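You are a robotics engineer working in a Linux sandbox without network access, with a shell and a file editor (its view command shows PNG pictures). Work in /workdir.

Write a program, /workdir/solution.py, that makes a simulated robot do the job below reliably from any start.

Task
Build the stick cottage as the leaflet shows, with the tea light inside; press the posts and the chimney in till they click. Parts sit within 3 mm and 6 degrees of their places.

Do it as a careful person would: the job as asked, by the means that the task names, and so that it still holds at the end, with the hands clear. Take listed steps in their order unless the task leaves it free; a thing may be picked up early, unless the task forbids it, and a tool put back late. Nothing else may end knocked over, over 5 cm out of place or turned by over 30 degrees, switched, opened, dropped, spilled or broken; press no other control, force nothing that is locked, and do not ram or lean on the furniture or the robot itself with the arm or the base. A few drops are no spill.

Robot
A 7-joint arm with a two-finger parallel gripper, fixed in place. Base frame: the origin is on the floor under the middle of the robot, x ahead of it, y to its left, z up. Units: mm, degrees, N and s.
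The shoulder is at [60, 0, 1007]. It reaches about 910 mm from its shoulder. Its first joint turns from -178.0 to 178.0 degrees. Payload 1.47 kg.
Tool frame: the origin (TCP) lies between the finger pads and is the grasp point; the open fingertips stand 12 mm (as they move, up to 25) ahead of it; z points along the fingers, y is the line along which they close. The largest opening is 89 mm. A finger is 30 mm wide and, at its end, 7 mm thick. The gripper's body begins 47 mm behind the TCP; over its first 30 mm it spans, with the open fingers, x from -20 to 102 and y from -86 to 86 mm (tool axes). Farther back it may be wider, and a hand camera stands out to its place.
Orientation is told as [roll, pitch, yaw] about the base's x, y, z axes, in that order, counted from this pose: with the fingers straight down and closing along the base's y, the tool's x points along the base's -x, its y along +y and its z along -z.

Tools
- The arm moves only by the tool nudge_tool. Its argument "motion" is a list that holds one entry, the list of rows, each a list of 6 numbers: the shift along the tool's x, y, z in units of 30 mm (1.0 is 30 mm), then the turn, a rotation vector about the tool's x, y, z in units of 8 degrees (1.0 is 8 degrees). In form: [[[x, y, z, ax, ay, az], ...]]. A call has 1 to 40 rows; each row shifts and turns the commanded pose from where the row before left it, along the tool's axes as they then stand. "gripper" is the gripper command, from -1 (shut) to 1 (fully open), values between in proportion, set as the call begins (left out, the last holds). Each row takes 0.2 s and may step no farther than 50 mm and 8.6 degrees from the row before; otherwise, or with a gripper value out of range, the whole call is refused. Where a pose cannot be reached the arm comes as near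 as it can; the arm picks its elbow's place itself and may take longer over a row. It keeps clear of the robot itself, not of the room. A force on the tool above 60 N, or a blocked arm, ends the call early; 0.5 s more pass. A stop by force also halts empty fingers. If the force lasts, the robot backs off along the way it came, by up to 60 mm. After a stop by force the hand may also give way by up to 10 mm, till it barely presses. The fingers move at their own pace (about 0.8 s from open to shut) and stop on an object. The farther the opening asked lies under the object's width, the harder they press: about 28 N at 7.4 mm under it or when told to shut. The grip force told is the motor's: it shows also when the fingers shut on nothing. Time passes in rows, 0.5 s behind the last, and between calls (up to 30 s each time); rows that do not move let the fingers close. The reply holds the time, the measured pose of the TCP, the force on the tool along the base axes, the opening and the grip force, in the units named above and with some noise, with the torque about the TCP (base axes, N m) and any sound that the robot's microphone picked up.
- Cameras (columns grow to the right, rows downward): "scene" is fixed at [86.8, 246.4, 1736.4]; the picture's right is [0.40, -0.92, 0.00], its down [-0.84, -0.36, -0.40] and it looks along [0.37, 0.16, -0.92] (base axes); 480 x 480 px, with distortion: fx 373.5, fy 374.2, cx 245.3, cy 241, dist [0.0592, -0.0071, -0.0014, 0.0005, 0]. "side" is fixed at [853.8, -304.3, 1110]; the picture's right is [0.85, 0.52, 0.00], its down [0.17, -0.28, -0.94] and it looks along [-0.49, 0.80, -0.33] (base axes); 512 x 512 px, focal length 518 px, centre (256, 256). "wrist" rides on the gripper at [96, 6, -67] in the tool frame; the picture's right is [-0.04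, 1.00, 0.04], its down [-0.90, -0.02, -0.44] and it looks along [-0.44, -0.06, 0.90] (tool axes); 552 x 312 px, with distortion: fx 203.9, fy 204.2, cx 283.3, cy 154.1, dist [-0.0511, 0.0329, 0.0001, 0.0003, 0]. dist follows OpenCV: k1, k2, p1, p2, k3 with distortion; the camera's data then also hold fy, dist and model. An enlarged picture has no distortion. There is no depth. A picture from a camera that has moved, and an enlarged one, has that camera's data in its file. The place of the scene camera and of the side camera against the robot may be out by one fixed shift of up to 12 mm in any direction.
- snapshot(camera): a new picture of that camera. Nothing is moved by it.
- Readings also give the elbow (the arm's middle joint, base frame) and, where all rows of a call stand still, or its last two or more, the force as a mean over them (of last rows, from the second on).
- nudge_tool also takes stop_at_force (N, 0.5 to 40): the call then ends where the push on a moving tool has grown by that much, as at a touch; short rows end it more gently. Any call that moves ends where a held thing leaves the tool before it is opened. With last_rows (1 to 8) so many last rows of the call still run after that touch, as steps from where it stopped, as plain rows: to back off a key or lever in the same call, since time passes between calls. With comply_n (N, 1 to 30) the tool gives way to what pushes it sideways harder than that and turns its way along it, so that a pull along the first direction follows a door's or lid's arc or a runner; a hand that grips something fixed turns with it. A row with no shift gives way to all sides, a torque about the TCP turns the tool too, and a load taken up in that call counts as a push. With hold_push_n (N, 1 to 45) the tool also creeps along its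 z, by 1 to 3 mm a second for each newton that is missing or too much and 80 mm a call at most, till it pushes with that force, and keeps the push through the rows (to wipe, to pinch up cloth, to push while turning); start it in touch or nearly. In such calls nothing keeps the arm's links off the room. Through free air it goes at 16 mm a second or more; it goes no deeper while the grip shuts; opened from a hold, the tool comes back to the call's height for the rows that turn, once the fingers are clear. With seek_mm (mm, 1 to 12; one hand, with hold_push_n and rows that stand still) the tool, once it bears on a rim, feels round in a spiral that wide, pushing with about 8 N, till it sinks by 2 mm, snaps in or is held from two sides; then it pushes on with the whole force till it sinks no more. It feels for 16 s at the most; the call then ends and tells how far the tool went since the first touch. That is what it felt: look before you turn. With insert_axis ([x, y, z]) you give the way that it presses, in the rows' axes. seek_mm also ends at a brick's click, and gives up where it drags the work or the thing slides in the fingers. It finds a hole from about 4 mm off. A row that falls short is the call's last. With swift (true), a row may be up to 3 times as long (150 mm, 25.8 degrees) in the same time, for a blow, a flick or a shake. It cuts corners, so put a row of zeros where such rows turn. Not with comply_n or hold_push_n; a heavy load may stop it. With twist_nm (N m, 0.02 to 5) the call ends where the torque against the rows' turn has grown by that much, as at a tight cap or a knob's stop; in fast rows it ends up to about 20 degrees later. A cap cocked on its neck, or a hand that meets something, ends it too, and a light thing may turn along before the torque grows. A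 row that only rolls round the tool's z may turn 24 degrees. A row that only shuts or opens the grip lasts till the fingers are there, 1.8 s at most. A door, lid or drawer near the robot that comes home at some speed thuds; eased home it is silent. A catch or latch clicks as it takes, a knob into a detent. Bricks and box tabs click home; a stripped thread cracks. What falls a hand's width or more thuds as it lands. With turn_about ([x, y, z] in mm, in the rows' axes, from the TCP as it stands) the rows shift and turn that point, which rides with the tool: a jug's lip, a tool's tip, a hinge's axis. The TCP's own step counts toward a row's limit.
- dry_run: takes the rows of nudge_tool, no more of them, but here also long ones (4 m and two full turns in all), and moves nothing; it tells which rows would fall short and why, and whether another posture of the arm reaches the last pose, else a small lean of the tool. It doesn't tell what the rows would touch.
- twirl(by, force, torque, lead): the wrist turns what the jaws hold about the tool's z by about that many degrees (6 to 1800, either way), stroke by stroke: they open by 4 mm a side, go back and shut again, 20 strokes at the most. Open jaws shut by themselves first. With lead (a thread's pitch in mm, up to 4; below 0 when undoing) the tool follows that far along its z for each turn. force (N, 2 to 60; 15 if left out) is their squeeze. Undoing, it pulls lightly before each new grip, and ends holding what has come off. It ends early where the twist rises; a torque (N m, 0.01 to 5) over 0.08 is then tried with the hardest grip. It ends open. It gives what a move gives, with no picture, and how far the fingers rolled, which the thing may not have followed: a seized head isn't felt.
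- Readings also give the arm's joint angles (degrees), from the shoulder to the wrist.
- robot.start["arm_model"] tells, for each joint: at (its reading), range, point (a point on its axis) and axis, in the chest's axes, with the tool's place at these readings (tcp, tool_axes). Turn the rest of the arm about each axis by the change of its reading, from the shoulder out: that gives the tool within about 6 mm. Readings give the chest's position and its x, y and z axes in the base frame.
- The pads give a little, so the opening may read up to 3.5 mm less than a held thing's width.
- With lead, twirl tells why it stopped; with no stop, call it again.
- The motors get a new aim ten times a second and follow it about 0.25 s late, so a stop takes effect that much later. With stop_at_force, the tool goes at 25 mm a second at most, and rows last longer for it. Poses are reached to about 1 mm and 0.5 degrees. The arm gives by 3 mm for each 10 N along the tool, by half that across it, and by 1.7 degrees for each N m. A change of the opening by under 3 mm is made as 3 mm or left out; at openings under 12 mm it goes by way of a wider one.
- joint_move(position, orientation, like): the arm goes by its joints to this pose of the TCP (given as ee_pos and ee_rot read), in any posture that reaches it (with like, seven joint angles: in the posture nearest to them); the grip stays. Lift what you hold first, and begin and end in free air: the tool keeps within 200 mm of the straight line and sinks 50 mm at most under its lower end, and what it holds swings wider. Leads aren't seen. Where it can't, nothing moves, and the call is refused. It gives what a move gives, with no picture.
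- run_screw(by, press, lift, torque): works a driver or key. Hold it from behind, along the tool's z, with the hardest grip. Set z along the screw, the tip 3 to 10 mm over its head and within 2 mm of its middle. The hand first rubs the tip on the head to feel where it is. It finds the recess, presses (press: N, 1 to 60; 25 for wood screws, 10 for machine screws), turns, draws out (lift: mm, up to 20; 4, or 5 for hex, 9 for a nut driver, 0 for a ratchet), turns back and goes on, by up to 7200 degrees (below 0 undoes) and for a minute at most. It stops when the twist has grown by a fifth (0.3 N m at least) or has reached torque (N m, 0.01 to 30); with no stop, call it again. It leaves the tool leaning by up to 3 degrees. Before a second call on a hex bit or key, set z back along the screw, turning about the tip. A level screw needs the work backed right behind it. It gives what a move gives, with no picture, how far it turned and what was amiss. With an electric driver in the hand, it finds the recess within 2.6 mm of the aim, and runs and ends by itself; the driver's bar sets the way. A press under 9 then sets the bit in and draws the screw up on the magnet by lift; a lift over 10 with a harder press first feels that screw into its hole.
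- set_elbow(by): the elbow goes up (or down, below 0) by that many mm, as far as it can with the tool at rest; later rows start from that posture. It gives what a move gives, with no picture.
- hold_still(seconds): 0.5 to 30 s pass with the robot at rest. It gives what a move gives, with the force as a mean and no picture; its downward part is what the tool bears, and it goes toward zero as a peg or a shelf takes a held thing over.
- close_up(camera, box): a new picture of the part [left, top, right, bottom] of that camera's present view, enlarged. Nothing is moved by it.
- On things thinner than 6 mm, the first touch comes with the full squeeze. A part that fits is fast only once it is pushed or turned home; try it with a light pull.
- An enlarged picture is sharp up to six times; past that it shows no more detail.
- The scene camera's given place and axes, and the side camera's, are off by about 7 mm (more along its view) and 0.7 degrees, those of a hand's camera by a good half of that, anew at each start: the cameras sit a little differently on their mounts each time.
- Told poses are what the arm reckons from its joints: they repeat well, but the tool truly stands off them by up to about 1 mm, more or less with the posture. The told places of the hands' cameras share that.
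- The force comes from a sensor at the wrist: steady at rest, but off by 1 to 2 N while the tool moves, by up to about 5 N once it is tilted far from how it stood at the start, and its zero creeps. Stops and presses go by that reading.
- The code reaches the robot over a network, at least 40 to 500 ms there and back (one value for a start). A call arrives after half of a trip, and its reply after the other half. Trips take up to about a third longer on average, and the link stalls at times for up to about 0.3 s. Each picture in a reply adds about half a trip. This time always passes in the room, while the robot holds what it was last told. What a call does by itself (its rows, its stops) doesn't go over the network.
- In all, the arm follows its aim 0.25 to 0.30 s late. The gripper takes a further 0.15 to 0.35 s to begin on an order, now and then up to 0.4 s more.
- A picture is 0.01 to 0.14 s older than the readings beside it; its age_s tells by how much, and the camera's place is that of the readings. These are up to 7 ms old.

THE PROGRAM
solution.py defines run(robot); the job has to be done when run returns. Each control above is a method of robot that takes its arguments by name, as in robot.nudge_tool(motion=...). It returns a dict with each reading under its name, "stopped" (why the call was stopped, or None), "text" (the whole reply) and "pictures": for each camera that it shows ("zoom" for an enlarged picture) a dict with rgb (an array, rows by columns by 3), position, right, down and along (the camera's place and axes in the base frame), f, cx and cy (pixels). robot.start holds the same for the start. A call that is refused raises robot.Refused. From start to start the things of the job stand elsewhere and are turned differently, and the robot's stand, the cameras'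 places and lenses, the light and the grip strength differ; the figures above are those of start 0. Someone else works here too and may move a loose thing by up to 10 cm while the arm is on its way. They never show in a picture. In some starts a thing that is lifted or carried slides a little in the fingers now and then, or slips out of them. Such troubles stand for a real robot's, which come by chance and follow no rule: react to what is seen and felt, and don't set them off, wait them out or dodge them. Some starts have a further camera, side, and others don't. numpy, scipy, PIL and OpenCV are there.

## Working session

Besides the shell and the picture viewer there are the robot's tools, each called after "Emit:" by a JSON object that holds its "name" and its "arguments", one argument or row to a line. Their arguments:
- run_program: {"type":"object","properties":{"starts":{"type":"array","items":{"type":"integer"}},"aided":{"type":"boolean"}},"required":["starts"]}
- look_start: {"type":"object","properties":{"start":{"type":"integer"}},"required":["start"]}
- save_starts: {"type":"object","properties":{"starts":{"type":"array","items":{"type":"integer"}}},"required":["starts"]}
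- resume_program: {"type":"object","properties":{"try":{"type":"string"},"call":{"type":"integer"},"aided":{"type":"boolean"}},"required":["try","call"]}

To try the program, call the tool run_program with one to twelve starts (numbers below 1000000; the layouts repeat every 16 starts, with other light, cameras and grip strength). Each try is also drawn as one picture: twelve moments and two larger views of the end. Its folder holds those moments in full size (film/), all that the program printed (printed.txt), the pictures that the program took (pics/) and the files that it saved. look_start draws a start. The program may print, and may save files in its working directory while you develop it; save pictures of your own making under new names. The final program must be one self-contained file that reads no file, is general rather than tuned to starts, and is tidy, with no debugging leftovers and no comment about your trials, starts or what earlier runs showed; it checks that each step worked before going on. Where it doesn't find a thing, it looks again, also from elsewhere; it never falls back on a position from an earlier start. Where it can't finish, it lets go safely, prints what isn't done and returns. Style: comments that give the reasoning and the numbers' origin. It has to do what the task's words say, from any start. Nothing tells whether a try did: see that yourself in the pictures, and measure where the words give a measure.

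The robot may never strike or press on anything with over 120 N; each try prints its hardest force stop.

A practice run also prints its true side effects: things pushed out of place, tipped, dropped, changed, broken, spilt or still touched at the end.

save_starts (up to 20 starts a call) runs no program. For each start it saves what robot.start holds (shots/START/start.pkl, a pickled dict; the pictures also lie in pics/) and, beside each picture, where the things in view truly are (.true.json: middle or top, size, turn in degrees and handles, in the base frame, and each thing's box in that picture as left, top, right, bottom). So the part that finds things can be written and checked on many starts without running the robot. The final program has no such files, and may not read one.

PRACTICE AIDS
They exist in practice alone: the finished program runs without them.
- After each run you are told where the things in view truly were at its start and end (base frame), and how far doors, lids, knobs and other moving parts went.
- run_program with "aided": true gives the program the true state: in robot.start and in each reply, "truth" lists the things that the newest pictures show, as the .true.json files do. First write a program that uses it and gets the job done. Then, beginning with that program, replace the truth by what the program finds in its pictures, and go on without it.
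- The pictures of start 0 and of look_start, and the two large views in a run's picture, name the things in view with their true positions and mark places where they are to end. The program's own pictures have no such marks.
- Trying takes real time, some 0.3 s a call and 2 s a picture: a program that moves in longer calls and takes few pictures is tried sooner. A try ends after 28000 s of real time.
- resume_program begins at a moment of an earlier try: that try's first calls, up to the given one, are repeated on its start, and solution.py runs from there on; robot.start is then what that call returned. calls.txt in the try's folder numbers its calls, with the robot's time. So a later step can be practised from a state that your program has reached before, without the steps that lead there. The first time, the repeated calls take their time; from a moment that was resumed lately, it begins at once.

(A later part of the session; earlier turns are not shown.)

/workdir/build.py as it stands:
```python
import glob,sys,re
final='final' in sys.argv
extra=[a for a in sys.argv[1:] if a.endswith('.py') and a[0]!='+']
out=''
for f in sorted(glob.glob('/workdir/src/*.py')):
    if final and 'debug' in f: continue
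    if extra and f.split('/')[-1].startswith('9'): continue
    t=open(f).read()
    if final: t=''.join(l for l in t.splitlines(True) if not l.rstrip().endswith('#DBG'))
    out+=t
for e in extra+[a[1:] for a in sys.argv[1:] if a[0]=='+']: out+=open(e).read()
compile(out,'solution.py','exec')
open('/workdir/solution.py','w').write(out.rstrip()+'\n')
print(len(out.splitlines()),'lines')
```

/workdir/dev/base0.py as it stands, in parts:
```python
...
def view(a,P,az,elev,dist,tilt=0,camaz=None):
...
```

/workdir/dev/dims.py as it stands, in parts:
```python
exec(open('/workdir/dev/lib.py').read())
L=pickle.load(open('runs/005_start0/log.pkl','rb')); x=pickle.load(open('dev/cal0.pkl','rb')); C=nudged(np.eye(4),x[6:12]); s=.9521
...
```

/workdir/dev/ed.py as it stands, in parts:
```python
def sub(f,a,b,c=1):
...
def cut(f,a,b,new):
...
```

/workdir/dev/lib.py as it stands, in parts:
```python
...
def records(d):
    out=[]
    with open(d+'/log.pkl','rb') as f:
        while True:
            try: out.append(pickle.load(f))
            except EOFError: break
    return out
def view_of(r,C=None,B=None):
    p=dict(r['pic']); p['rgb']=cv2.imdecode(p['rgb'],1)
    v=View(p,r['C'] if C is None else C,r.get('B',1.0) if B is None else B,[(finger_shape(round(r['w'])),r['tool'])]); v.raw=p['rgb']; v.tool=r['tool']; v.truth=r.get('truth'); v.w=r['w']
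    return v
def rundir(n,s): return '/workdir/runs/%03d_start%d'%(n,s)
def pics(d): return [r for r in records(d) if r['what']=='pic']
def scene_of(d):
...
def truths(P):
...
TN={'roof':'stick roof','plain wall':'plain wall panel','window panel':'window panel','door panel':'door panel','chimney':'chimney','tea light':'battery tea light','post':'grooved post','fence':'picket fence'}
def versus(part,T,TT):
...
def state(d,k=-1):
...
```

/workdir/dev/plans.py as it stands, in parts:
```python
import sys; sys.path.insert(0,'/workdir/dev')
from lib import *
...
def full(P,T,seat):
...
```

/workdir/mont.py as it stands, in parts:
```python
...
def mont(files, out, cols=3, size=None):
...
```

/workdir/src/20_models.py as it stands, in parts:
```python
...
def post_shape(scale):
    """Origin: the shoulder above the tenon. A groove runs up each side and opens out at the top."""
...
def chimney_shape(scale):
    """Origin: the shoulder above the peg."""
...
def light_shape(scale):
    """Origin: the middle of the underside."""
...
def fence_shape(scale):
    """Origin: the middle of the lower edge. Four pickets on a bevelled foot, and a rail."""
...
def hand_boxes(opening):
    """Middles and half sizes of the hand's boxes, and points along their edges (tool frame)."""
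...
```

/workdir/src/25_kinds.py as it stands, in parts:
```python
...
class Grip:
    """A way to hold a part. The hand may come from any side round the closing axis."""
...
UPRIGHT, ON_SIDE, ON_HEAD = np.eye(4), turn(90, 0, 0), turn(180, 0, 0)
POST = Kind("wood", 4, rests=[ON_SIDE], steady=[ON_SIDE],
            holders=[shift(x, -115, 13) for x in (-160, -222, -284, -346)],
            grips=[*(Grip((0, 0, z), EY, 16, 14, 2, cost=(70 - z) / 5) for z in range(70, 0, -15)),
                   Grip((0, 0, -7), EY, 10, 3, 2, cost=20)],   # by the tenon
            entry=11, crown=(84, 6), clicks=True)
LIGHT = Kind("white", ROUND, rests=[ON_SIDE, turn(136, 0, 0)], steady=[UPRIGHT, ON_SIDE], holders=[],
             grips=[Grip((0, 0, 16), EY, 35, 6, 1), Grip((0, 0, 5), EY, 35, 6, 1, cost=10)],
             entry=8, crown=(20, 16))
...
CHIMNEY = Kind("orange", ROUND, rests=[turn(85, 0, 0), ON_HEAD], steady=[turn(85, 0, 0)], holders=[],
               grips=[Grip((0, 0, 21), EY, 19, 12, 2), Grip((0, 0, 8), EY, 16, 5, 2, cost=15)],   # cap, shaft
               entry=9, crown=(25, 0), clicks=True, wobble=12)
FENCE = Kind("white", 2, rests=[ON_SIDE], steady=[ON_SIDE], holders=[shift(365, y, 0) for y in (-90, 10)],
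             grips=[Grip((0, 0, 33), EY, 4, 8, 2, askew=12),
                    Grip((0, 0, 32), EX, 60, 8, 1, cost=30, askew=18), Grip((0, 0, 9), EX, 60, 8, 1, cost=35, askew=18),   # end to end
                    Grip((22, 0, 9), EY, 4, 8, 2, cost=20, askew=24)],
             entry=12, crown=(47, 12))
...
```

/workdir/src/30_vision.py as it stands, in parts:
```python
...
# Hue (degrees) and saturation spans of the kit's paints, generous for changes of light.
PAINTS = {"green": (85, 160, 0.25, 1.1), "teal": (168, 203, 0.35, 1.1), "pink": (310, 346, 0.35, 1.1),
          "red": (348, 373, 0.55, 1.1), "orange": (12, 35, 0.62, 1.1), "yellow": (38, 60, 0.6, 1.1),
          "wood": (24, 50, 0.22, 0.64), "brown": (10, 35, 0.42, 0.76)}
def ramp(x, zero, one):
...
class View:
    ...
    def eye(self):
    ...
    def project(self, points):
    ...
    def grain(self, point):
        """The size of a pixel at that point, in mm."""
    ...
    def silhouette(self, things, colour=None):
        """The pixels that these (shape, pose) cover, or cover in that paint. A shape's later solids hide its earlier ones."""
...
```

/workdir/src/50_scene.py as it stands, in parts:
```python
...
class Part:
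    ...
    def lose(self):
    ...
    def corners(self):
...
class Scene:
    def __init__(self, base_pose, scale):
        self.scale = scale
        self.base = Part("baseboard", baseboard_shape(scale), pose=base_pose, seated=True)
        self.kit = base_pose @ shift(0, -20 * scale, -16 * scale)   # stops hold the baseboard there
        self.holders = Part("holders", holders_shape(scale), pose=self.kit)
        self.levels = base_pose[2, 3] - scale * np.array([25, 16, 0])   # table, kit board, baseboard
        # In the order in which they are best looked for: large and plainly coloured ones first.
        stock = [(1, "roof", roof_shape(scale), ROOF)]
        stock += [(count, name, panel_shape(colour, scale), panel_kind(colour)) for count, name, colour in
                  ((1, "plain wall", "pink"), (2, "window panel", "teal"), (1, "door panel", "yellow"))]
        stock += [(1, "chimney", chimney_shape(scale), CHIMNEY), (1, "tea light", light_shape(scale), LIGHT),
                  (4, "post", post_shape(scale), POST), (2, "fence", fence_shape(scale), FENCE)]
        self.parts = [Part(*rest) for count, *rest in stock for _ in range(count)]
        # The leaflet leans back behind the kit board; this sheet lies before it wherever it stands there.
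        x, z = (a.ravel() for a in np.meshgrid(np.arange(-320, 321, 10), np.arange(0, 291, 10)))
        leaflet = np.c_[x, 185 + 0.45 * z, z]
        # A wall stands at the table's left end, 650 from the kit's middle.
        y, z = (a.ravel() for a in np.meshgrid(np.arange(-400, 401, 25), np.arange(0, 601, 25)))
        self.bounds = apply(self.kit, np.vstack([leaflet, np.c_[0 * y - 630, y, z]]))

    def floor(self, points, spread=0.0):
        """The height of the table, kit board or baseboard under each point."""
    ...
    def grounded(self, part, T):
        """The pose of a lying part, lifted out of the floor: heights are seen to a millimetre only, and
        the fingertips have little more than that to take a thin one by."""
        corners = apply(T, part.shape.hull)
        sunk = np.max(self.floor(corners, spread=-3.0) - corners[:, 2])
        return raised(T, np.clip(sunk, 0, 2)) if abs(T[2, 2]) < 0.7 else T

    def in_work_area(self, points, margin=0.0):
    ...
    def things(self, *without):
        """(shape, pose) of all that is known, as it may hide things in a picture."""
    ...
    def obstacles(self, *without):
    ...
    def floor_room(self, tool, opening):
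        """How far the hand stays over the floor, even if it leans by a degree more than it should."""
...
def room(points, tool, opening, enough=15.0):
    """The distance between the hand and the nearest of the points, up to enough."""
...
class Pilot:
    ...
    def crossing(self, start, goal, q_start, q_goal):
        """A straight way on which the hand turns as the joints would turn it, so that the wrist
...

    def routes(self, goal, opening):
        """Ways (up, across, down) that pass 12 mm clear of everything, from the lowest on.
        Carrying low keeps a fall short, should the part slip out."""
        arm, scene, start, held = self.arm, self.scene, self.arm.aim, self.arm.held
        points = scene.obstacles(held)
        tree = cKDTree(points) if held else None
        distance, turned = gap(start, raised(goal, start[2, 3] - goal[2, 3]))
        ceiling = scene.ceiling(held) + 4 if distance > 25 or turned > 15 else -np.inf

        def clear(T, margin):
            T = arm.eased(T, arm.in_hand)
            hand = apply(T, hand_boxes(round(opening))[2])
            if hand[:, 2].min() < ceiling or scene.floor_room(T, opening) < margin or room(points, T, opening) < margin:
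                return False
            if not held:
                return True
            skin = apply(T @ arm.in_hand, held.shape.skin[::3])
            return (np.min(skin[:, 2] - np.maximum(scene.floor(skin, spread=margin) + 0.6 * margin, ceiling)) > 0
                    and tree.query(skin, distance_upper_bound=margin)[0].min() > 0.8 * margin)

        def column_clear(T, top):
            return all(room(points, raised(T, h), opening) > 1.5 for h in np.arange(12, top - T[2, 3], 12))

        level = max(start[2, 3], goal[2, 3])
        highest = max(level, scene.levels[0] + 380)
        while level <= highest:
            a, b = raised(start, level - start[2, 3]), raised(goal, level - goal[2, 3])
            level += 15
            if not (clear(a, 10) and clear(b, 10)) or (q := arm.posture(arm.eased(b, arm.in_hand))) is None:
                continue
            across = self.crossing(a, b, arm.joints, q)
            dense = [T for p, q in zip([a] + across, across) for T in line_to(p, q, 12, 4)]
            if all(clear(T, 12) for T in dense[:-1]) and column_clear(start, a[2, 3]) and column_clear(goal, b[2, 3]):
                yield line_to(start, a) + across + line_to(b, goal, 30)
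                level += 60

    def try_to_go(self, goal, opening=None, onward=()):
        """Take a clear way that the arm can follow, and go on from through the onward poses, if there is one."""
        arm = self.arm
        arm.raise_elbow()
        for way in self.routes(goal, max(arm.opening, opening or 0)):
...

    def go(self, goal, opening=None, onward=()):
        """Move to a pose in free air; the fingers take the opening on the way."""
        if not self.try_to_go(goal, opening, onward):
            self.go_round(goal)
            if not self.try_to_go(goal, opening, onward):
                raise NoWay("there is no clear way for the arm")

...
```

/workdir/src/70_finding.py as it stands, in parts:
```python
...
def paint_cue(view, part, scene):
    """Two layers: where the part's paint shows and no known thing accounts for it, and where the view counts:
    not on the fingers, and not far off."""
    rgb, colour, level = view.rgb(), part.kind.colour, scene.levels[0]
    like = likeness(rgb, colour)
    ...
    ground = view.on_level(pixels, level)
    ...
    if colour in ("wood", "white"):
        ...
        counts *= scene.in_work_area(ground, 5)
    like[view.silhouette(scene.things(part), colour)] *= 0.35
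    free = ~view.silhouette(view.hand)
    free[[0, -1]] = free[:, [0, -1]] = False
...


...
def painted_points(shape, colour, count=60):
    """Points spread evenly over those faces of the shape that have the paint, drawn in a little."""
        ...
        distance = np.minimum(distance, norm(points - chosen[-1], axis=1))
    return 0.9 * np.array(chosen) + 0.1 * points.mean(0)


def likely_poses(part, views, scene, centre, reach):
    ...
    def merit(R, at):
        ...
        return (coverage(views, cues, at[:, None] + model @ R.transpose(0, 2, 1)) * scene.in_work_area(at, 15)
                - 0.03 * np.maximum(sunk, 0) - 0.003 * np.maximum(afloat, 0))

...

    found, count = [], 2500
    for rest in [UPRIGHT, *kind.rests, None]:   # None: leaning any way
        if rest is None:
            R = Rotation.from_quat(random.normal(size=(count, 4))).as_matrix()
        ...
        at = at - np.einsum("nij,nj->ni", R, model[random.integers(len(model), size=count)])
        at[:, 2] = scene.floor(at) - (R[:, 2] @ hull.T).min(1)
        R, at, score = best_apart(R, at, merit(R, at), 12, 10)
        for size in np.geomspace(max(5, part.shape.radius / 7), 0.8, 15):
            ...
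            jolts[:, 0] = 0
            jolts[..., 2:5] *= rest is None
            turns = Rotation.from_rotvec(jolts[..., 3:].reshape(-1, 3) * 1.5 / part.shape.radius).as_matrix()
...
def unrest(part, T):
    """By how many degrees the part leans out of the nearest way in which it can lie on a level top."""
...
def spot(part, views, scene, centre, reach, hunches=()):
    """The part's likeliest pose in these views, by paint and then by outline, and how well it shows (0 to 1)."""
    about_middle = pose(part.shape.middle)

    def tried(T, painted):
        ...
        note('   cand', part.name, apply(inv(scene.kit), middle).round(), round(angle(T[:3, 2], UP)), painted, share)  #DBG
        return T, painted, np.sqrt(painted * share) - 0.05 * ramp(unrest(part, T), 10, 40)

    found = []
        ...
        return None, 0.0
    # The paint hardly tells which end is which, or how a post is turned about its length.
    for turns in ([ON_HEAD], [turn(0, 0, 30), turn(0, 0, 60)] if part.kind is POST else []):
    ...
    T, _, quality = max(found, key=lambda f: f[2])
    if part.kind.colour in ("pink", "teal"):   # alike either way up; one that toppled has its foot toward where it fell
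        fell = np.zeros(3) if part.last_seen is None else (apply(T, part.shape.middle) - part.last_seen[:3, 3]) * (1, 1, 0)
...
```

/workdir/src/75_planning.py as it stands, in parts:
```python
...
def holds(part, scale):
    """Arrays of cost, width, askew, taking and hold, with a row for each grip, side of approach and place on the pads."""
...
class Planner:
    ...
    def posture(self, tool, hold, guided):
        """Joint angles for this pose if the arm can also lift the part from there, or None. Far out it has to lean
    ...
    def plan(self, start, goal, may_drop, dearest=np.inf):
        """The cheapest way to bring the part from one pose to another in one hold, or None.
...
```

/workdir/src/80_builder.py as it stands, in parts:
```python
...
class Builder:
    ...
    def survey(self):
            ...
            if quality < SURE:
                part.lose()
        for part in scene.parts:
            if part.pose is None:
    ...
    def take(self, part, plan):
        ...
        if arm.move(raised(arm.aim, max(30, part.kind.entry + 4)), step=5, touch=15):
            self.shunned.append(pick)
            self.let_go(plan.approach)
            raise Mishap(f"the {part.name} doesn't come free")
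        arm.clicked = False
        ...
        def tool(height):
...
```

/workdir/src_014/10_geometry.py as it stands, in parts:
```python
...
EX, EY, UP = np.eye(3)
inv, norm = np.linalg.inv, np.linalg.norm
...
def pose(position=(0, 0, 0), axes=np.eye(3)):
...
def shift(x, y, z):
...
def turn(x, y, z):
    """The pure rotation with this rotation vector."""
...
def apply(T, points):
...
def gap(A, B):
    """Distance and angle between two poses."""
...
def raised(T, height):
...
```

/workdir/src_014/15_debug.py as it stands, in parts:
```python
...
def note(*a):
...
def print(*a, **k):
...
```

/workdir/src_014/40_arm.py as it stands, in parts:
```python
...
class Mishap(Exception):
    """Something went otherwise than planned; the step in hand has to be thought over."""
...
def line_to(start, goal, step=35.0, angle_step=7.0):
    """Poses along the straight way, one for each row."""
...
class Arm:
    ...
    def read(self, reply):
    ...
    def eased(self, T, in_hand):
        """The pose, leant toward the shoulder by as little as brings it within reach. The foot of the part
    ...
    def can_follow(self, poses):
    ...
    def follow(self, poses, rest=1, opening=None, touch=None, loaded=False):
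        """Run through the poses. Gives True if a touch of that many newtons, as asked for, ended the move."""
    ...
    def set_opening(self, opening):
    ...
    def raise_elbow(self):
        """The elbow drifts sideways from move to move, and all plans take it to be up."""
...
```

View /workdir/v/show.png

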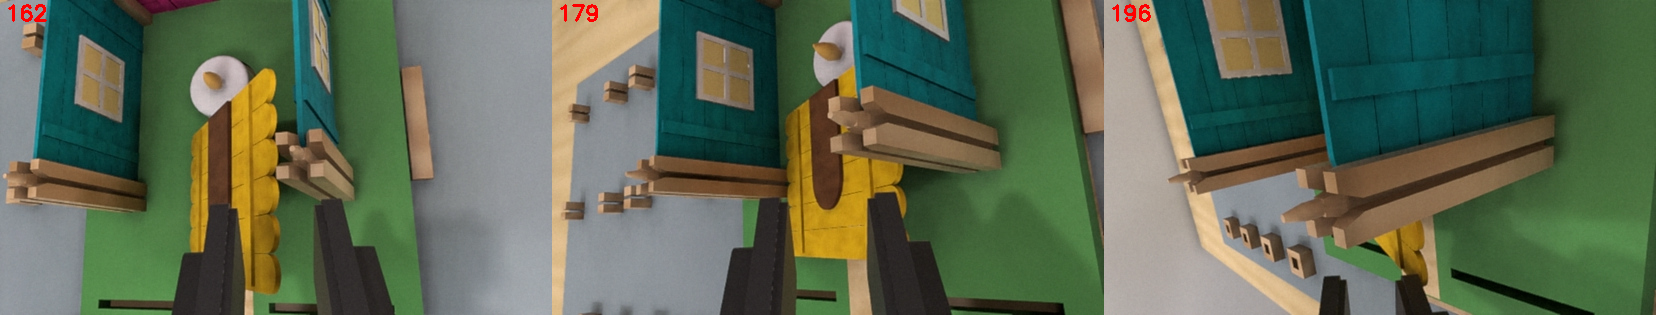

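```bash
cd /workdir && export OMP_NUM_THREADS=1 OPENBLAS_NUM_THREADS=1 && cat dev/ed.py && cat > /tmp/e.py <<'E'
import sys; sys.path.insert(0,'/workdir/dev')
from ed import *
sub('30_vision','"pink": (310, 346, 0.35, 1.1),','"pink": (315, 358, 0.35, 1.1),')
sub('30_vision','"red": (348, 373, 0.55, 1.1), "orange": (12, 35, 0.62, 1.1), "yellow": (38, 60, 0.6, 1.1),','"red": (346, 375, 0.55, 1.1), "orange": (11, 35, 0.6, 1.1), "yellow": (36, 60, 0.6, 1.1),')
sub('70_finding','''    like[view.silhouette(scene.things(part), colour)] *= 0.35
''','''    for paint in ("pink", "red") if colour in ("pink", "red") else [colour]:   # in some light these two look alike
        like[view.silhouette(scene.things(part), paint)] *= 0.35
''')
sub('70_finding','''        return T, painted, np.sqrt(painted * share) - 0.05 * ramp(unrest(part, T), 10, 40)
''','''        corners = apply(T, part.shape.hull)
        sunk = np.max(np.minimum(scene.floor(corners, spread=-3.0), scene.levels[1]) - corners[:, 2])
        return T, painted, np.sqrt(painted * share) - 0.05 * ramp(unrest(part, T), 10, 40) - 0.2 * ramp(sunk, 2.5, 6)
''')
cut('50_scene','    def routes(self, goal, opening):','    def go(self, goal',
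'''    def routes(self, goal, opening):
        """Ways, as the legs up and onward, that pass 12 mm clear of everything, from the lowest on. The fingers
        take the opening on the way across. Carrying low keeps a fall short, should the part slip out."""
        arm, scene, start, held = self.arm, self.scene, self.arm.aim, self.arm.held
        points = scene.obstacles(held)
        tree = cKDTree(points) if held else None
        distance, turned = gap(start, raised(goal, start[2, 3] - goal[2, 3]))
        ceiling = scene.ceiling(held) + 4 if distance > 25 or turned > 15 else -np.inf
        openings = np.linspace(opening, arm.opening, 1 + round(abs(opening - arm.opening) / 20))

        def clear(T, margin):
            T = arm.eased(T, arm.in_hand)
            for width in openings:
                lowest = apply(T, hand_boxes(round(width))[2])[:, 2].min()
                if lowest < ceiling or scene.floor_room(T, width) < margin or room(points, T, width) < margin:
                    return False
            if not held:
                return True
            skin = apply(T @ arm.in_hand, held.shape.skin[::3])
            return (np.min(skin[:, 2] - np.maximum(scene.floor(skin, spread=margin) + 0.6 * margin, ceiling)) > 0
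                    and tree.query(skin, distance_upper_bound=margin)[0].min() > 0.8 * margin)

        def column(a, b, width):
            """The upright way, or None. The arm cuts corners, so where it is tight it goes slowly and stops at both ends."""
            free = min(room(points, T, width) for T in line_to(a, b, 5))
            return line_to(a, b, 30) if free > 12 else [a, a, *line_to(a, b, 10), b] if free > 1.5 else None

        level = max(start[2, 3], goal[2, 3])
        highest = max(level, scene.levels[0] + 380)
        while level <= highest:
            a, b = raised(start, level - start[2, 3]), raised(goal, level - goal[2, 3])
            level += 15
            if not (clear(a, 10) and clear(b, 10)) or (q := arm.posture(arm.eased(b, arm.in_hand))) is None:
                continue
            across = self.crossing(a, b, arm.joints, q)
            if all(clear(T, 12) for p, q in zip([a] + across, across[:-1]) for T in line_to(p, q, 12, 4)):
                up, down = column(raised(start, min(7, a[2, 3] - start[2, 3])), a, arm.opening), column(b, goal, opening)
                if up is None or down is None:
                    return
                wait = 4 + len(openings) - len(across) if len(openings) > 1 else 0   # rows, for the fingers
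                yield up, across + [b] * wait + down
                level += 60

    def try_to_go(self, goal, opening=None, onward=()):
        """Take a clear way that the arm can follow, and go on from through the onward poses, if there is one."""
        arm = self.arm
        arm.raise_elbow()
        for up, way in self.routes(goal, arm.opening if opening is None else opening):
            if arm.can_follow(up + way + list(onward)):
                if opening is not None and abs(opening - arm.opening) > 4 and up[-1][2, 3] > arm.aim[2, 3] + 1:
                    arm.follow(up, rest=0)
                    up = []
                arm.follow(up + way, opening=opening)
                return True
        note('   no route')  #DBG
        return False

''')
sub('80_builder','''            part.lose()
            raise Mishap(f"the hand met''','''            self.shunned.append(pick)
            part.lose()
            raise Mishap(f"the hand met''')
sub('80_builder','''            part.lose()
            arm.set_opening(plan.approach)''','''            self.shunned.append(pick)
            part.lose()
            arm.set_opening(plan.approach)''')
sub('25_kinds','''grips=[Grip((0, 0, 21), EY, 19, 12, 2), Grip((0, 0, 8), EY, 16, 5, 2, cost=15)],   # cap, shaft''',
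'''grips=[Grip((0, 0, 21), EY, 19, 12, 2), Grip((0, 0, 8), EY, 16, 5, 2, cost=15),   # by the cap, by the shaft
                      Grip((0, 0, 8), UP, 34, 6, 3, cost=30)],   # end to end''')
E
python3 /tmp/e.py && python3 build.py && cat > /tmp/a.py <<'E'
import sys; sys.path.insert(0,'/workdir/dev')
from plans import *
for s in (207,):
    arm,sc,part,goal=state(rundir(17,s)); t0=time.time()
    print(full(Planner(arm,sc,part),part.pose,goal),time.time()-t0)
E
python3 /tmp/a.py & python3 dev/det.py 17:208 17:211 14:1; wait
```

```text
def sub(f,a,b,c=1):
    f='/workdir/'+f; t=open(f).read(); assert a in t,(f,a); open(f,'w').write(t.replace(a,b,c))
def cut(f,a,b,new):
    f='/workdir/'+f; t=open(f).read(); i=t.index(a); j=len(t) if b is None else t.index(b,i+1); open(f,'w').write(t[:i]+new+t[j:])
016_start102 pla t0 [0 0 0] t2 [0 0 0] t13 [0 0 0] t17 [0 0 0]
016_start104 doo t0 [0 0 0] t2 [0 0 0] t8 [0 0 0] t12 [0 0 0]
/016_start98 pla t0 [0 0 0] t2 [0 0 0] t9 [ 14  -1 -18] t12 [ 14  -1 -18]
/016_start98 pla t0 [0 0 0] t2 [0 0 0] t8 [0 0 0] t11 [0 0 0]
017_start209 win t0 [0 0 0] t2 [0 0 0]
017_start209 win t0 [0 0 0] t2 [0 0 0] t8 [0 0 0] t13 [0 0 0]
017_start209 doo t0 [0 0 0] t2 [0 0 0] t12 [-22  18 -12] MISHAP the door panel isn't where it was
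17:208 24s 206MB ro 0.81|pl 0.75|wi 0.75|wi 0.82|do 0.80|ch 0.80|te 0.46 BAD(15.1 y-1 t148/29)|po 0.78|po 0.68|po 0.86|po 0.82|fe 0.78|fe 0.69
17:211 22s 271MB ro 0.79|pl 0.69|wi 0.77|wi 0.75|do 0.81|ch 0.87|te 0.84|po 0.78|po 0.79|po 0.79|po 0.86|fe 0.81|fe 0.81
14:1 25s 272MB ro 0.73|pl 0.75|wi 0.69|wi 0.65|do 0.73|ch 0.70|te 0.81|po 0.75|po 0.77|po 0.77|po 0.76|fe 0.78|fe 0.77Traceback (most recent call last):
  File "/tmp/e.py", line 3, in <module>
    sub('30_vision','"pink": (310, 346, 0.35, 1.1),','"pink": (315, 358, 0.35, 1.1),')
    ~~~^^^^^^^^^^^^^^^^^^^^^^^^^^^^^^^^^^^^^^^^^^^^^^^^^^^^^^^^^^^^^^^^^^^^^^^^^^^^^^^
  File "/workdir/dev/ed.py", line 2, in sub
    f='/workdir/'+f; t=open(f).read(); assert a in t,(f,a); open(f,'w').write(t.replace(a,b,c))
                       ~~~~^^^
FileNotFoundError: [Errno 2] No such file or directory: '/workdir/30_vision'
```

```bash
cd /workdir && export OMP_NUM_THREADS=1 OPENBLAS_NUM_THREADS=1 && cat > dev/ed.py <<'E'
def _p(f): return '/workdir/'+(f if f.endswith('.py') else 'src/%s.py'%f)
def sub(f,a,b,c=1):
    f=_p(f); t=open(f).read(); assert a in t,(f,a); open(f,'w').write(t.replace(a,b,c))
def cut(f,a,b,new):
    f=_p(f); t=open(f).read(); i=t.index(a); j=len(t) if b is None else t.index(b,i+1); open(f,'w').write(t[:i]+new+t[j:])
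E
python3 /tmp/e.py && python3 build.py; cat > /tmp/a.py <<'E'
import sys; sys.path.insert(0,'/workdir/dev')
from plans import *
for s in (207,):
    arm,sc,part,goal=state(rundir(17,s)); t0=time.time()
    print(full(Planner(arm,sc,part),part.pose,goal),time.time()-t0)
E
python3 /tmp/a.py & python3 dev/det.py -v 17:208 | grep -E "tea light|17:208"; wait
```

```text
1978 lines
NONE D c43 30/5 > c35 55/30 5.04486870765686
   cand tea light [342.  35.  18.] 3 0.7333916337731391 0.1186999878411284
   cand tea light [-130. -159.   18.] 2 0.7139456119555966 0.2521713568644503
   cand tea light [345.  24.  17.] 86 0.7735392373511474 0.15109663340165783
   cand tea light [339.  38.  17.] 97 0.7680049891851922 0.15103545844540286
   cand tea light [352.  37.  17.] 91 0.756316509274163 0.2033085696196944
   cand tea light [340.  28.  13.] 136 0.7249150493611919 0.17833164806983037
   cand tea light [-133. -155.    5.] 148 0.7235194961546633 0.2926723898242627
   cand tea light [341.  39.  13.] 123 0.7126047403252438 0.18047481789828496
   cand tea light [343.  40.  12.] 100 0.8039078467451829 0.17702420064312177
   cand tea light [345.  23.  17.] 71 0.7920721706287577 0.2121130414705245
   cand tea light [-123. -165.   10.] 79 0.7206329997426261 0.230360762453465
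   cand tea light [-130. -160.   17.] 177 0.7139456119555966 0.17424659355711725
17:208 23s 206MB ro 0.82|pl 0.76|wi 0.75|wi 0.82|do 0.81|ch 0.82|te 0.42 BAD(3.2 y7 t2/29)|po 0.78|po 0.68|po 0.77 BAD(0.6 y1 t180/0)|po 0.83|fe 0.78|fe 0.69
```

```bash
cd /workdir && export OMP_NUM_THREADS=1 OPENBLAS_NUM_THREADS=1 && python3 dev/det.py -v 17:208 | grep -E "cand post" | awk '{$NF=sprintf("%.2f",$NF); $(NF-1)=sprintf("%.2f",$(NF-1)); print}' | cut -c11- | paste -sd'|'
```

```text
[-152. -110. 51.] 0 0.70 0.88|[-152. -110. 51.] 180 0.70 0.87|[-152. -110. 51.] 1 0.70 0.48|[-152. -110. 51.] 0 0.70 0.27|[-212. -110. 51.] 0 0.70 0.67|[-211. -110. 51.] 180 0.70 0.65|[-211. -110. 51.] 3 0.70 0.21|[-211. -110. 51.] 2 0.70 0.31|[-271. -110. 51.] 1 0.70 0.21|[-330. -110. 51.] 2 0.70 0.16|[-359. -112. 50.] 0 0.87 0.69|[-357. -112. 49.] 180 0.87 0.78|[-357. -112. 50.] 180 0.87 0.77|[-357. -112. 50.] 180 0.87 0.77|[-271. -110. 51.] 0 0.70 0.20|[-330. -110. 51.] 3 0.70 0.16|[-247. -101. 50.] 0 0.76 0.34|[-246. -102. 52.] 0 0.75 0.91|[-245. -102. 49.] 180 0.75 0.85|[-245. -102. 49.] 0 0.75 0.90|[-245. -102. 49.] 0 0.75 0.27
```

```bash
cd /workdir && for f in runs/01[4-7]_*/log.txt; do grep -E "cand post|searched post" $f | awk '/searched/{print FILENAME, best, "|", a[(n-2)%3], a[(n-1)%3], a[n%3]; next} {n++; s=sprintf("%s:%.2f",$(NF-2),$NF); old=a[n%3]; a[n%3]=s; h[n]=s; best=h[n-5] " " h[n-4] " " h[n-3]}' | sed "s|^-|${f:5:12}|"; done
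```

```text
014_start11/ 1:0.02 4:0.04 90:0.86 | 90:0.80 90:0.87 90:0.86
014_start11/ 1:0.09 81:0.04 89:0.86 | 91:0.82 90:0.44 88:0.25
014_start11/ 45:0.08 67:0.08 130:0.06 | 180:0.19 2:0.26 2:0.16
014_start11/ 121:0.08 61:0.06 68:0.05 | 90:0.73 90:0.82 90:0.80
014_start11/ 131:0.01 49:0.04 57:0.05 | 180:0.57 180:0.49 178:0.34
014_start11/ 17:0.12 158:0.14 56:0.06 | 90:0.84 90:0.83 90:0.84
014_start11/ 95:0.09 47:0.07 48:0.08 | 89:0.13 89:0.15 89:0.15
014_start11/ 112:0.08 114:0.06 100:0.08 | 90:0.75 90:0.27 90:0.74
014_start11/ 90:0.12 93:0.09 90:0.13 | 177:0.10 4:0.12 5:0.11
014_start11/ 90:0.13 88:0.09 111:0.11 | 175:0.12 6:0.11 5:0.13
014_start11/ 78:0.11 88:0.12 121:0.05 | 174:0.08 9:0.04 9:0.04
014_start11/ 63:0.07 108:0.06 112:0.07 | 178:0.08 8:0.06 1:0.07
014_start11/ 36:0.06 55:0.07 132:0.07 | 178:0.08 8:0.06 1:0.07
014_start15/ 91:0.37 98:0.35 82:0.72 | 98:0.81 98:0.35 98:0.80
014_start7/l 2:0.02 2:0.04 3:0.91 | 177:0.84 3:0.91 3:0.90
014_start7/l 2:0.03 1:0.02 90:0.95 | 90:0.85 90:0.95 90:0.94
014_start9/l 1:0.02 0:0.49 0:0.87 | 180:0.80 0:0.87 0:0.87
015_start108 3:0.02 2:0.02 90:0.93 | 90:0.86 90:0.93 90:0.93
016_start104 3:0.05 3:0.04 90:0.77 | 90:0.85 90:0.71 90:0.36
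```

```bash
cd /workdir && export OMP_NUM_THREADS=1 OPENBLAS_NUM_THREADS=1 && cat > /tmp/e.py <<'E'
import sys; sys.path.insert(0,'/workdir/dev')
from ed import *
sub('50_scene','''[(1, "chimney", chimney_shape(scale), CHIMNEY), (1, "tea light", light_shape(scale), LIGHT),
                  (4, "post", post_shape(scale), POST), (2, "fence", fence_shape(scale), FENCE)]''','''[(1, "chimney", chimney_shape(scale), CHIMNEY), (2, "fence", fence_shape(scale), FENCE),
                  (1, "tea light", light_shape(scale), LIGHT), (4, "post", post_shape(scale), POST)]''')
sub('70_finding','''    about_middle = pose(part.shape.middle)
''','''    about_middle = shift(0, 0, painted_points(part.shape, part.kind.colour)[:, 2].mean())
''')
cut('70_finding','    # The paint hardly tells','    if part.kind.colour in ("pink", "teal")','''    # The paint hardly tells how a post is turned about its length, or which end of a part is which.
    for turns in ([turn(0, 0, 30), turn(0, 0, 60)] if part.kind is POST else [], [UPRIGHT, ON_HEAD]):
        T, painted, _ = max(found, key=lambda f: f[2])
        found += [tried(T @ about_middle @ Q @ inv(about_middle), painted) for Q in turns]
    T, _, quality = max(found, key=lambda f: f[2] + 0.03 * f[0][2, 2])   # in doubt, the right way up
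''')
sub('70_finding','0.003 * np.maximum(afloat, 0))','0.003 * np.clip(afloat, 0, 25))')
sub('70_finding','''    for rest in [UPRIGHT, *kind.rests, None]:   # None: leaning any way
''','''    ways = [(rest, False) for rest in (UPRIGHT, *kind.rests, None)] + [(UPRIGHT, True), (None, True)]
    for rest, aloft in ways:   # None: leaning any way; aloft: on top of other things
''')
sub('70_finding','''        at[:, 2] = scene.floor(at) - (R[:, 2] @ hull.T).min(1)
''','''        if not aloft:
            at[:, 2] = scene.floor(at) - (R[:, 2] @ hull.T).min(1)
''')
sub('70_finding','jolts[..., 2:5] *= rest is None','jolts[..., 2:5] *= aloft or rest is None')
E
python3 /tmp/e.py && python3 build.py; cat > dev/refind.py <<'E'
# refind.py [-v] run:start[:max] ... replay the first look of each search
import sys,re; sys.path.insert(0,'/workdir/dev')
import lib
from lib import *
lib.VERBOSE='-v' in sys.argv
def searches(d):
    n=0; prev=False; k=0
    for l in open(d+'/log.txt'):
        m=re.match(r' +pic (\d+)',l)
        if m: n=int(m.group(1)); k+=1
        if l.startswith(('MISHAP','spotted')): first=n+1; prev=False
        m=re.match(r'searched ([a-z ]+) (-?[\d.]+)',l)
        if m:
            if not prev: yield m.group(1),float(m.group(2)),max(first,n-15),n
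            prev=float(m.group(2))<.58; first=n+1
for a in [a for a in sys.argv[1:] if a[0]!='-']:
    n,s,*only=map(int,a.split(':')); d=rundir(n,s); R=records(d); P=[r for r in R if r['what']=='pic']; out=[]
    for name,q0,i,j in list(searches(d))[:12]:
        if only and j not in only: continue
        S=[r for r in R if r['what'] in('plan','hold') and r['at']<=i]
        if not S or j<i: continue
        r=S[-1]; sc=scene_of(d); sc.base.pose=[r for r in S if 'base' in r][-1]['base']
        for p,T in zip(sc.parts,r['poses']): p.pose=T
        part=sc.parts[r['index']]; part.lose(); V=[view_of(p) for p in P[i:j+1]]
        A=sum(np.eye(3)-np.outer(v.tool[:3,:3]@[-.44,-.06,.9],v.tool[:3,:3]@[-.44,-.06,.9]) for v in V); c=np.linalg.lstsq(A,sum((np.eye(3)-np.outer(v.tool[:3,:3]@[-.44,-.06,.9],v.tool[:3,:3]@[-.44,-.06,.9]))@v.eye for v in V),rcond=None)[0]
        t0=time.time(); T,q=spot(part,V,sc,c,260); TT=truths(P[i:j+1]); o='%s@%d %.2f>%.2f'%(name[:2],j,q0,q)
        if T is not None and any(t['name']==TN[name] for t in TT):
            e,y,tl,tt=versus(part,T,TT)
            if (norm(e)>4 and name!='roof') or abs(tl-tt)>5: o+=' BAD(%.0f t%.0f/%d)'%(norm(e),tl,tt)
        else: o+=' unseen'
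        if 'BAD' in o or q<.62 or abs(q-q0)>.06 or only: out.append(o)
        else: out.append('.')
    print(a,' '.join(out),flush=True)
E
python3 dev/refind.py 16:98 16:99 16:101 17:209 17:202 14:11 14:15 & python3 dev/refind.py 16:104 16:102 16:109 17:211 14:7 14:9 15:108 15:107;  python3 dev/det.py 17:208; wait
```

```text
1980 lines
16:98 . . . . . ro@265 0.29>0.48 BAD(96 t140/8)
16:104 po@82 0.85>0.23 BAD(530 t3/0) te@124 0.79>0.69 pl@148 0.75>0.74 BAD(1 t77/102) wi@166 0.69>0.72 BAD(1 t67/113) . ro@226 0.24>0.19 BAD(89 t2/8)
16:99 . pl@126 0.65>0.86 . do@174 0.27>0.70 do@239 0.67>0.67 BAD(2 t62/118) ro@257 0.76>0.47 . .
16:102 . te@119 0.83>0.76 . pl@160 0.82>0.81 BAD(5 t90/90) . . . . fe@286 0.77>0.53 BAD(6 t5/0)
16:101 te@102 0.74>0.30 BAD(346 t91/0) te@124 0.78>0.53 . wi@178 0.87>0.85 BAD(1 t71/109) . . . fe@280 0.80>0.21 BAD(242 t89/0)
16:109 te@102 0.26>0.40 BAD(13 t115/0) . . . . . . fe@412 0.66>0.61
17:211 pl@111 0.84>0.92 pl@132 0.45>0.74
14:7 . po@114 0.94>0.28 BAD(684 t4/0)
14:9 po@94 0.79>0.25 BAD(483 t1/0)
15:108 po@78 0.93>0.31 BAD(465 t1/0)
15:107 .
17:209 . . . . . . . . . . . .
17:202 pl@108 0.69>0.80
14:11 . . po@140 0.29>0.69 BAD(7 t0/0)
17:208 31s 206MB ro 0.82|pl 0.76|wi 0.75|wi 0.82|do 0.81|ch 0.82|fe 0.78|fe 0.70|te 0.69|po 0.78|po 0.68|po 0.87|po 0.82
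14:15 po@96 0.85>0.15 BAD(388 t7/0) fe@176 0.82>0.60 fe@194 0.82>0.65
```

```bash
cd /workdir && export OMP_NUM_THREADS=1 OPENBLAS_NUM_THREADS=1 && python3 dev/refind.py -v 15:108:78 16:101:102:124 16:99:257 14:15:176 | awk '/cand/{$NF=sprintf("%.2f",$NF); $(NF-1)=sprintf("%.2f",$(NF-1))} {print}' | sed 's/cand [a-z ]*//' | paste -sd'|' | cut -c1-4000; grep -B12 "searched post" runs/015_start108/log.txt | cut -c1-70
```

```text
[-102. -207. 14.] 1 0.52 0.24|[-175. 34. 22.] 5 0.36 0.03|[ -96. -198. 23.] 85 0.41 0.16|[-196. 40. 16.] 135 0.40 0.04|[-179. 37. 26.] 41 0.39 0.06|[ 56. -207. 15.] 3 0.49 0.29|[ 40. -207. 16.] 1 0.47 0.24|[-172. 34. 21.] 26 0.41 0.06|[-196. 44. 10.] 142 0.42 0.05|[-198. 42. 16.] 87 0.41 0.03|[-200. 54. 15.] 88 0.41 0.10|[-104. -207. 11.] 1 0.52 0.24|[-104. -207. 10.] 179 0.52 0.22|15:108:78 po@78 0.93>0.31 BAD(465 t1/0)|[ 7. 47. 38.] 4 0.57 0.08|[-7. 52. 38.] 2 0.53 0.06|[-5. 38. 38.] 6 0.51 0.07|[ 5. 48. 32.] 95 0.72 0.14|[ 3. 46. 28.] 93 0.71 0.12|[ 8. 46. 26.] 12 0.63 0.10|[11. 46. 25.] 9 0.66 0.10|[ 6. 54. 22.] 33 0.63 0.06|[-4. 46. 17.] 13 0.62 0.12|[ 3. 47. 25.] 87 0.72 0.15|[ 4. 47. 26.] 112 0.67 0.08|[ 6. 47. 24.] 72 0.65 0.06|[ 5. 48. 28.] 91 0.72 0.17|[ 5. 48. 28.] 88 0.72 0.13|[332. -73. 23.] 2 0.69 0.39|[319. -73. 23.] 1 0.67 0.21|[335. -81. 20.] 113 0.89 0.28|[327. -86. 27.] 43 0.86 0.32|[322. -86. 28.] 70 0.85 0.29|[331. -80. 18.] 56 0.88 0.45|[340. -73. 12.] 36 0.86 0.27|[323. -72. 21.] 23 0.78 0.19|[336. -79. 18.] 111 0.89 0.34|[326. -82. 22.] 66 0.86 0.31|[335. -82. 24.] 114 0.85 0.22|[337. -70. 21.] 1 0.69 0.41|[337. -70. 21.] 177 0.69 0.34|16:101:102:124 te@102 0.74>0.30 BAD(346 t91/0) te@124 0.78>0.53|[232. 114. 34.] 2 0.70 0.25|[245. 116. 34.] 4 0.65 0.06|[249. 109. 34.] 1 0.63 0.06|[246. 103. 59.] 104 0.59 0.15|[252. 103.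 59.] 100 0.58 0.05|[232. 92. 59.] 102 0.58 0.04|[232. 106. 30.] 137 0.72 0.07|[223. 119. 30.] 137 0.70 0.06|[239. 117. 30.] 137 0.70 0.04|[235. 106. 23.] 138 0.73 0.06|[219. 116. 27.] 134 0.72 0.05|[246. 116. 22.] 144 0.71 0.15|[233. 114. 28.] 0 0.75 0.25|[249. 117. 28.] 1 0.68 0.12|[236. 116. 26.] 2 0.68 0.07|[239. 109. 20.] 138 0.74 0.12|[224. 116. 25.] 146 0.71 0.06|[213. 119. 24.] 148 0.70 0.06|[231. 116. 34.] 0 0.75 0.29|[232. 116. 20.] 176 0.75 0.12|16:99:257 ro@257 0.76>0.47|[ 60. -12. 64.] 3 0.37 0.42|[ 72. -159. -1.] 90 0.36 0.18|[ 70. -159. -1.] 90 0.35 0.16|[ 46. -158. -1.] 91 0.33 0.17|[ 46. -24. 40.] 136 0.41 0.14|[ 59. -11. 57.] 0 0.39 0.90|[68. -4. 62.] 23 0.39 0.14|[ 64. -12. 49.] 5 0.40 0.24|[ 59. -12. 63.] 0 0.36 0.89|[ 61. -10. 48.] 167 0.42 0.16|[ 48. -26. 42.] 38 0.39 0.12|[ 59. -12. 52.] 0 0.39 0.88|[ 57. -12. 56.] 0 0.39 0.35|[ 57. -12. 56.] 3 0.39 0.44|[ 57. -12. 56.] 0 0.39 0.90|[ 57. -12. 51.] 180 0.39 0.90|14:15:176 fe@176 0.82>0.60
      pic 74
      .168 t226/225 [333.8, 435.6, 904.0] [-28.2, 38.8, -57.2] F [0.1 
      pic 75
      pic 76
      pic 77
      pic 78
   cand post [-57. 102.  54.] 3 0.70 0.02
   cand post [-101.  -35.  161.] 2 0.70 0.02
   cand post [-122.  -40.    8.] 90 0.94 0.93
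   cand post [-122.  -40.    7.] 90 0.94 0.86
   cand post [-122.  -40.    7.] 90 0.94 0.93
   cand post [-122.  -40.    7.] 90 0.94 0.93
searched post 0.93 [160.2  460.84 750.7 ]
```

```bash
cd /workdir && export OMP_NUM_THREADS=1 OPENBLAS_NUM_THREADS=1 && python3 - <<'E'
import sys; sys.path.insert(0,'/workdir/dev')
from ed import *
sub('dev/refind.py',"        t0=time.time(); T,q=spot","""        if '-s' in sys.argv:
            tt=min([t for t in truths(P[i:j+1]) if t['name']==TN[name]],key=lambda t:-min(norm(t['centre']-p.middle) for p in sc.parts if p.pose is not None)); x=np.array(tt['centre']); print(i,j,part.name,apply(inv(sc.kit),c),apply(inv(sc.kit),x),tt['tilt'])
            for v in sorted([v for v in V if v.holds(v.project(x),10)],key=lambda v:v.grain(x))[:3]:
                cue=paint_cue(v,part,sc); IM.append(np.hstack([v.raw[...,::-1],np.dstack([cue[...,1]//3,cue[...,0],cue[...,0]])])[::2,::2])
        t0=time.time(); T,q=spot""")
sub('dev/refind.py',"def searches","IM=[]\ndef searches")
open('/workdir/dev/refind.py','a').write("if IM: mont([np.ascontiguousarray(i) for i in IM],'/workdir/v/show.png',3)\n")
E
python3 dev/refind.py -s 15:108:78 16:101:102:124:280 16:99:257 16:98:265 16:104:226
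```

```text
63 78 fence [-79.93 -46.8  -28.17] [-121.98  -40.22    7.67] 90
15:108:78 po@78 0.93>0.31 BAD(465 t1/0)
87 102 fence [-21.01  51.4  -20.92] [ 5.11 57.22 25.79] 91
109 124 fence [138.45 -92.99 -42.3 ] [ 133.56 -129.19   16.75] 91
265 280 post [ 245.44 -100.    -26.1 ] [336.02 -71.79  22.73] 1
16:101:102:124:280 te@102 0.74>0.30 BAD(346 t91/0) te@124 0.78>0.53 fe@280 0.80>0.21 BAD(242 t89/0)
242 257 roof [130.02  55.02 -14.63] [251.21 115.61  33.51] 0
16:99:257 ro@257 0.76>0.47
250 265 roof [-20.21  63.1  -43.43] [ 22.35  54.82 129.29] 8
16:98:265 ro@265 0.29>0.48 BAD(96 t140/8)
211 226 roof [-16.9   54.7  -34.26] [ 23.2   46.1  132.83] 8
16:104:226 ro@226 0.24>0.19 BAD(89 t2/8)
```

View /workdir/v/show.png

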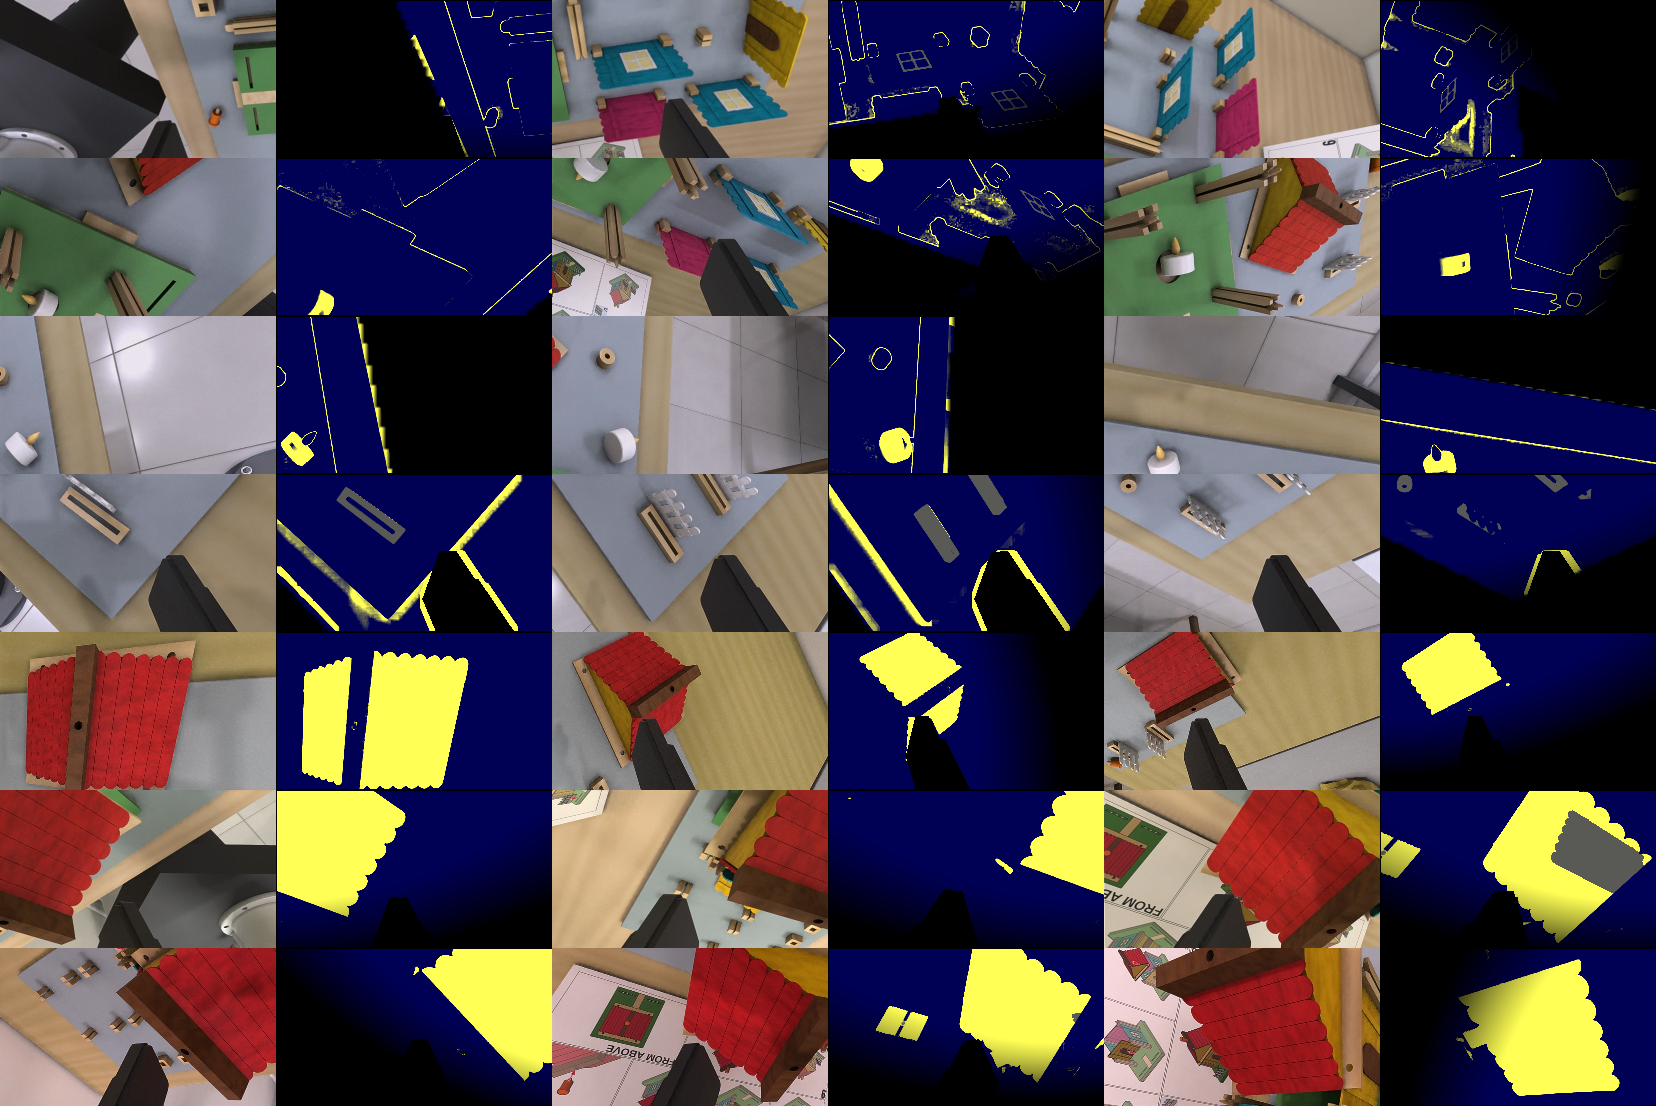

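```bash
cd /workdir && export OMP_NUM_THREADS=1 OPENBLAS_NUM_THREADS=1 && python3 - <<'E'
import sys; sys.path.insert(0,'/workdir/dev')
from ed import *
sub('dev/lib.py',"""            except EOFError: break
""","""            except EOFError: break
    if int(d.split('/')[-1][:3])<=17:
        O=[0,1,2,3,4,5,11,12,6,7,8,9,10]
        for r in out:
            for k in ('poses','seated'):
                if k in r: r[k]=[r[k][i] for i in O]
            if 'index' in r: r['index']=O.index(r['index'])
""")
sub('70_finding','''    return 0.9 * np.array(chosen) + 0.1 * points.mean(0)
''','''    return chosen + (points.mean(0) - chosen) * min(0.1, 4 / shape.radius)
''')
E
python3 dev/refind.py 16:98 16:99 16:101 17:209 17:202 14:11 14:15 & python3 dev/refind.py 16:104 16:102 16:109 17:211 14:7 14:9 15:108 15:107; wait; python3 dev/refind.py -v 16:99:257 16:98:265 16:104:226 | awk '/cand/{$NF=sprintf("%.2f",$NF); $(NF-1)=sprintf("%.2f",$(NF-1))} {print}' | sed 's/cand [a-z ]*//' | paste -sd'|' | cut -c1-4000
```

```text
16:98 . . . . . ro@265 0.29>0.18 BAD(47 t31/8)
16:104 . . pl@148 0.75>0.74 BAD(1 t77/102) wi@166 0.69>0.76 BAD(1 t67/113) . ro@226 0.24>0.27 BAD(64 t100/8)
16:99 . pl@126 0.65>0.86 . do@174 0.27>0.70 do@239 0.67>0.67 BAD(2 t62/118) . . .
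16:102 . . . pl@160 0.82>0.48 BAD(18 t90/90) . . . . .
16:101 . . . wi@178 0.87>0.85 BAD(1 t71/109) . . . .
16:109 te@102 0.26>0.23 BAD(2703 t94/91) . . . . . . .
17:211 pl@111 0.84>0.92 pl@132 0.45>0.72
14:7 . .
14:9 .
15:108 .
15:107 .
17:209 . . . . . . . . . . . .
17:202 pl@108 0.69>0.75
14:11 . . po@140 0.29>0.71
14:15 . . .
[252. 115. 34.] 0 0.69 0.85|[251. 116. 34.] 0 0.69 0.85|[251. 116. 20.] 177 0.69 0.09|16:99:257 ro@257 0.76>0.77|[45. 46. 49.] 2 0.54 0.04|[34. 33. 49.] 5 0.53 0.04|[53. 64. 74.] 102 0.68 0.04|[49. 83. 74.] 102 0.66 0.03|[19. 72. 74.] 104 0.65 0.04|[56. 40. 44.] 140 0.58 0.07|[35. 64. 44.] 139 0.58 0.05|[45. 84. 44.] 133 0.57 0.07|[55. 69. 77.] 117 0.74 0.04|[ 61. 70. 103.] 97 0.73 0.04|[43. 69. 98.] 89 0.71 0.03|[ 51. 78. 104.] 57 0.63 0.03|[ 39. 103. 81.] 38 0.62 0.03|[36. 57. 85.] 31 0.60 0.08|[38. 63. 95.] 84 0.72 0.03|[34. 60. 96.] 77 0.70 0.05|[ 38. 80. 109.] 69 0.70 0.05|[55. 40. 47.] 140 0.58 0.09|[47. 37. 58.] 39 0.58 0.06|16:98:265 ro@265 0.29>0.18 BAD(47 t31/8)|[37. 75. 49.] 2 0.60 0.05|[44. 98. 49.] 3 0.59 0.07|[33. 47. 49.] 3 0.59 0.03|[22. 72. 74.] 100 0.76 0.04|[53. 56. 74.] 100 0.75 0.09|[43. 67. 74.] 98 0.75 0.06|[36. 84. 45.] 138 0.71 0.03|[36. 85. 45.] 138 0.71 0.04|[ 55. 54. 112.] 101 0.83 0.04|[ 48. 72. 105.] 77 0.82 0.06|[ 39. 67. 104.] 80 0.82 0.05|[ 34. 46. 102.] 41 0.74 0.07|[34. 41. 99.] 34 0.74 0.07|[44. 46. 92.] 25 0.71 0.04|[42. 72. 96.] 73 0.82 0.06|[ 56. 50. 103.] 101 0.82 0.05|[39. 70. 88.] 58 0.82 0.07|[55. 56. 76.] 100 0.75 0.09|[46. 47. 78.] 78 0.75 0.04|16:104:226 ro@226 0.24>0.27 BAD(64 t100/8)
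```

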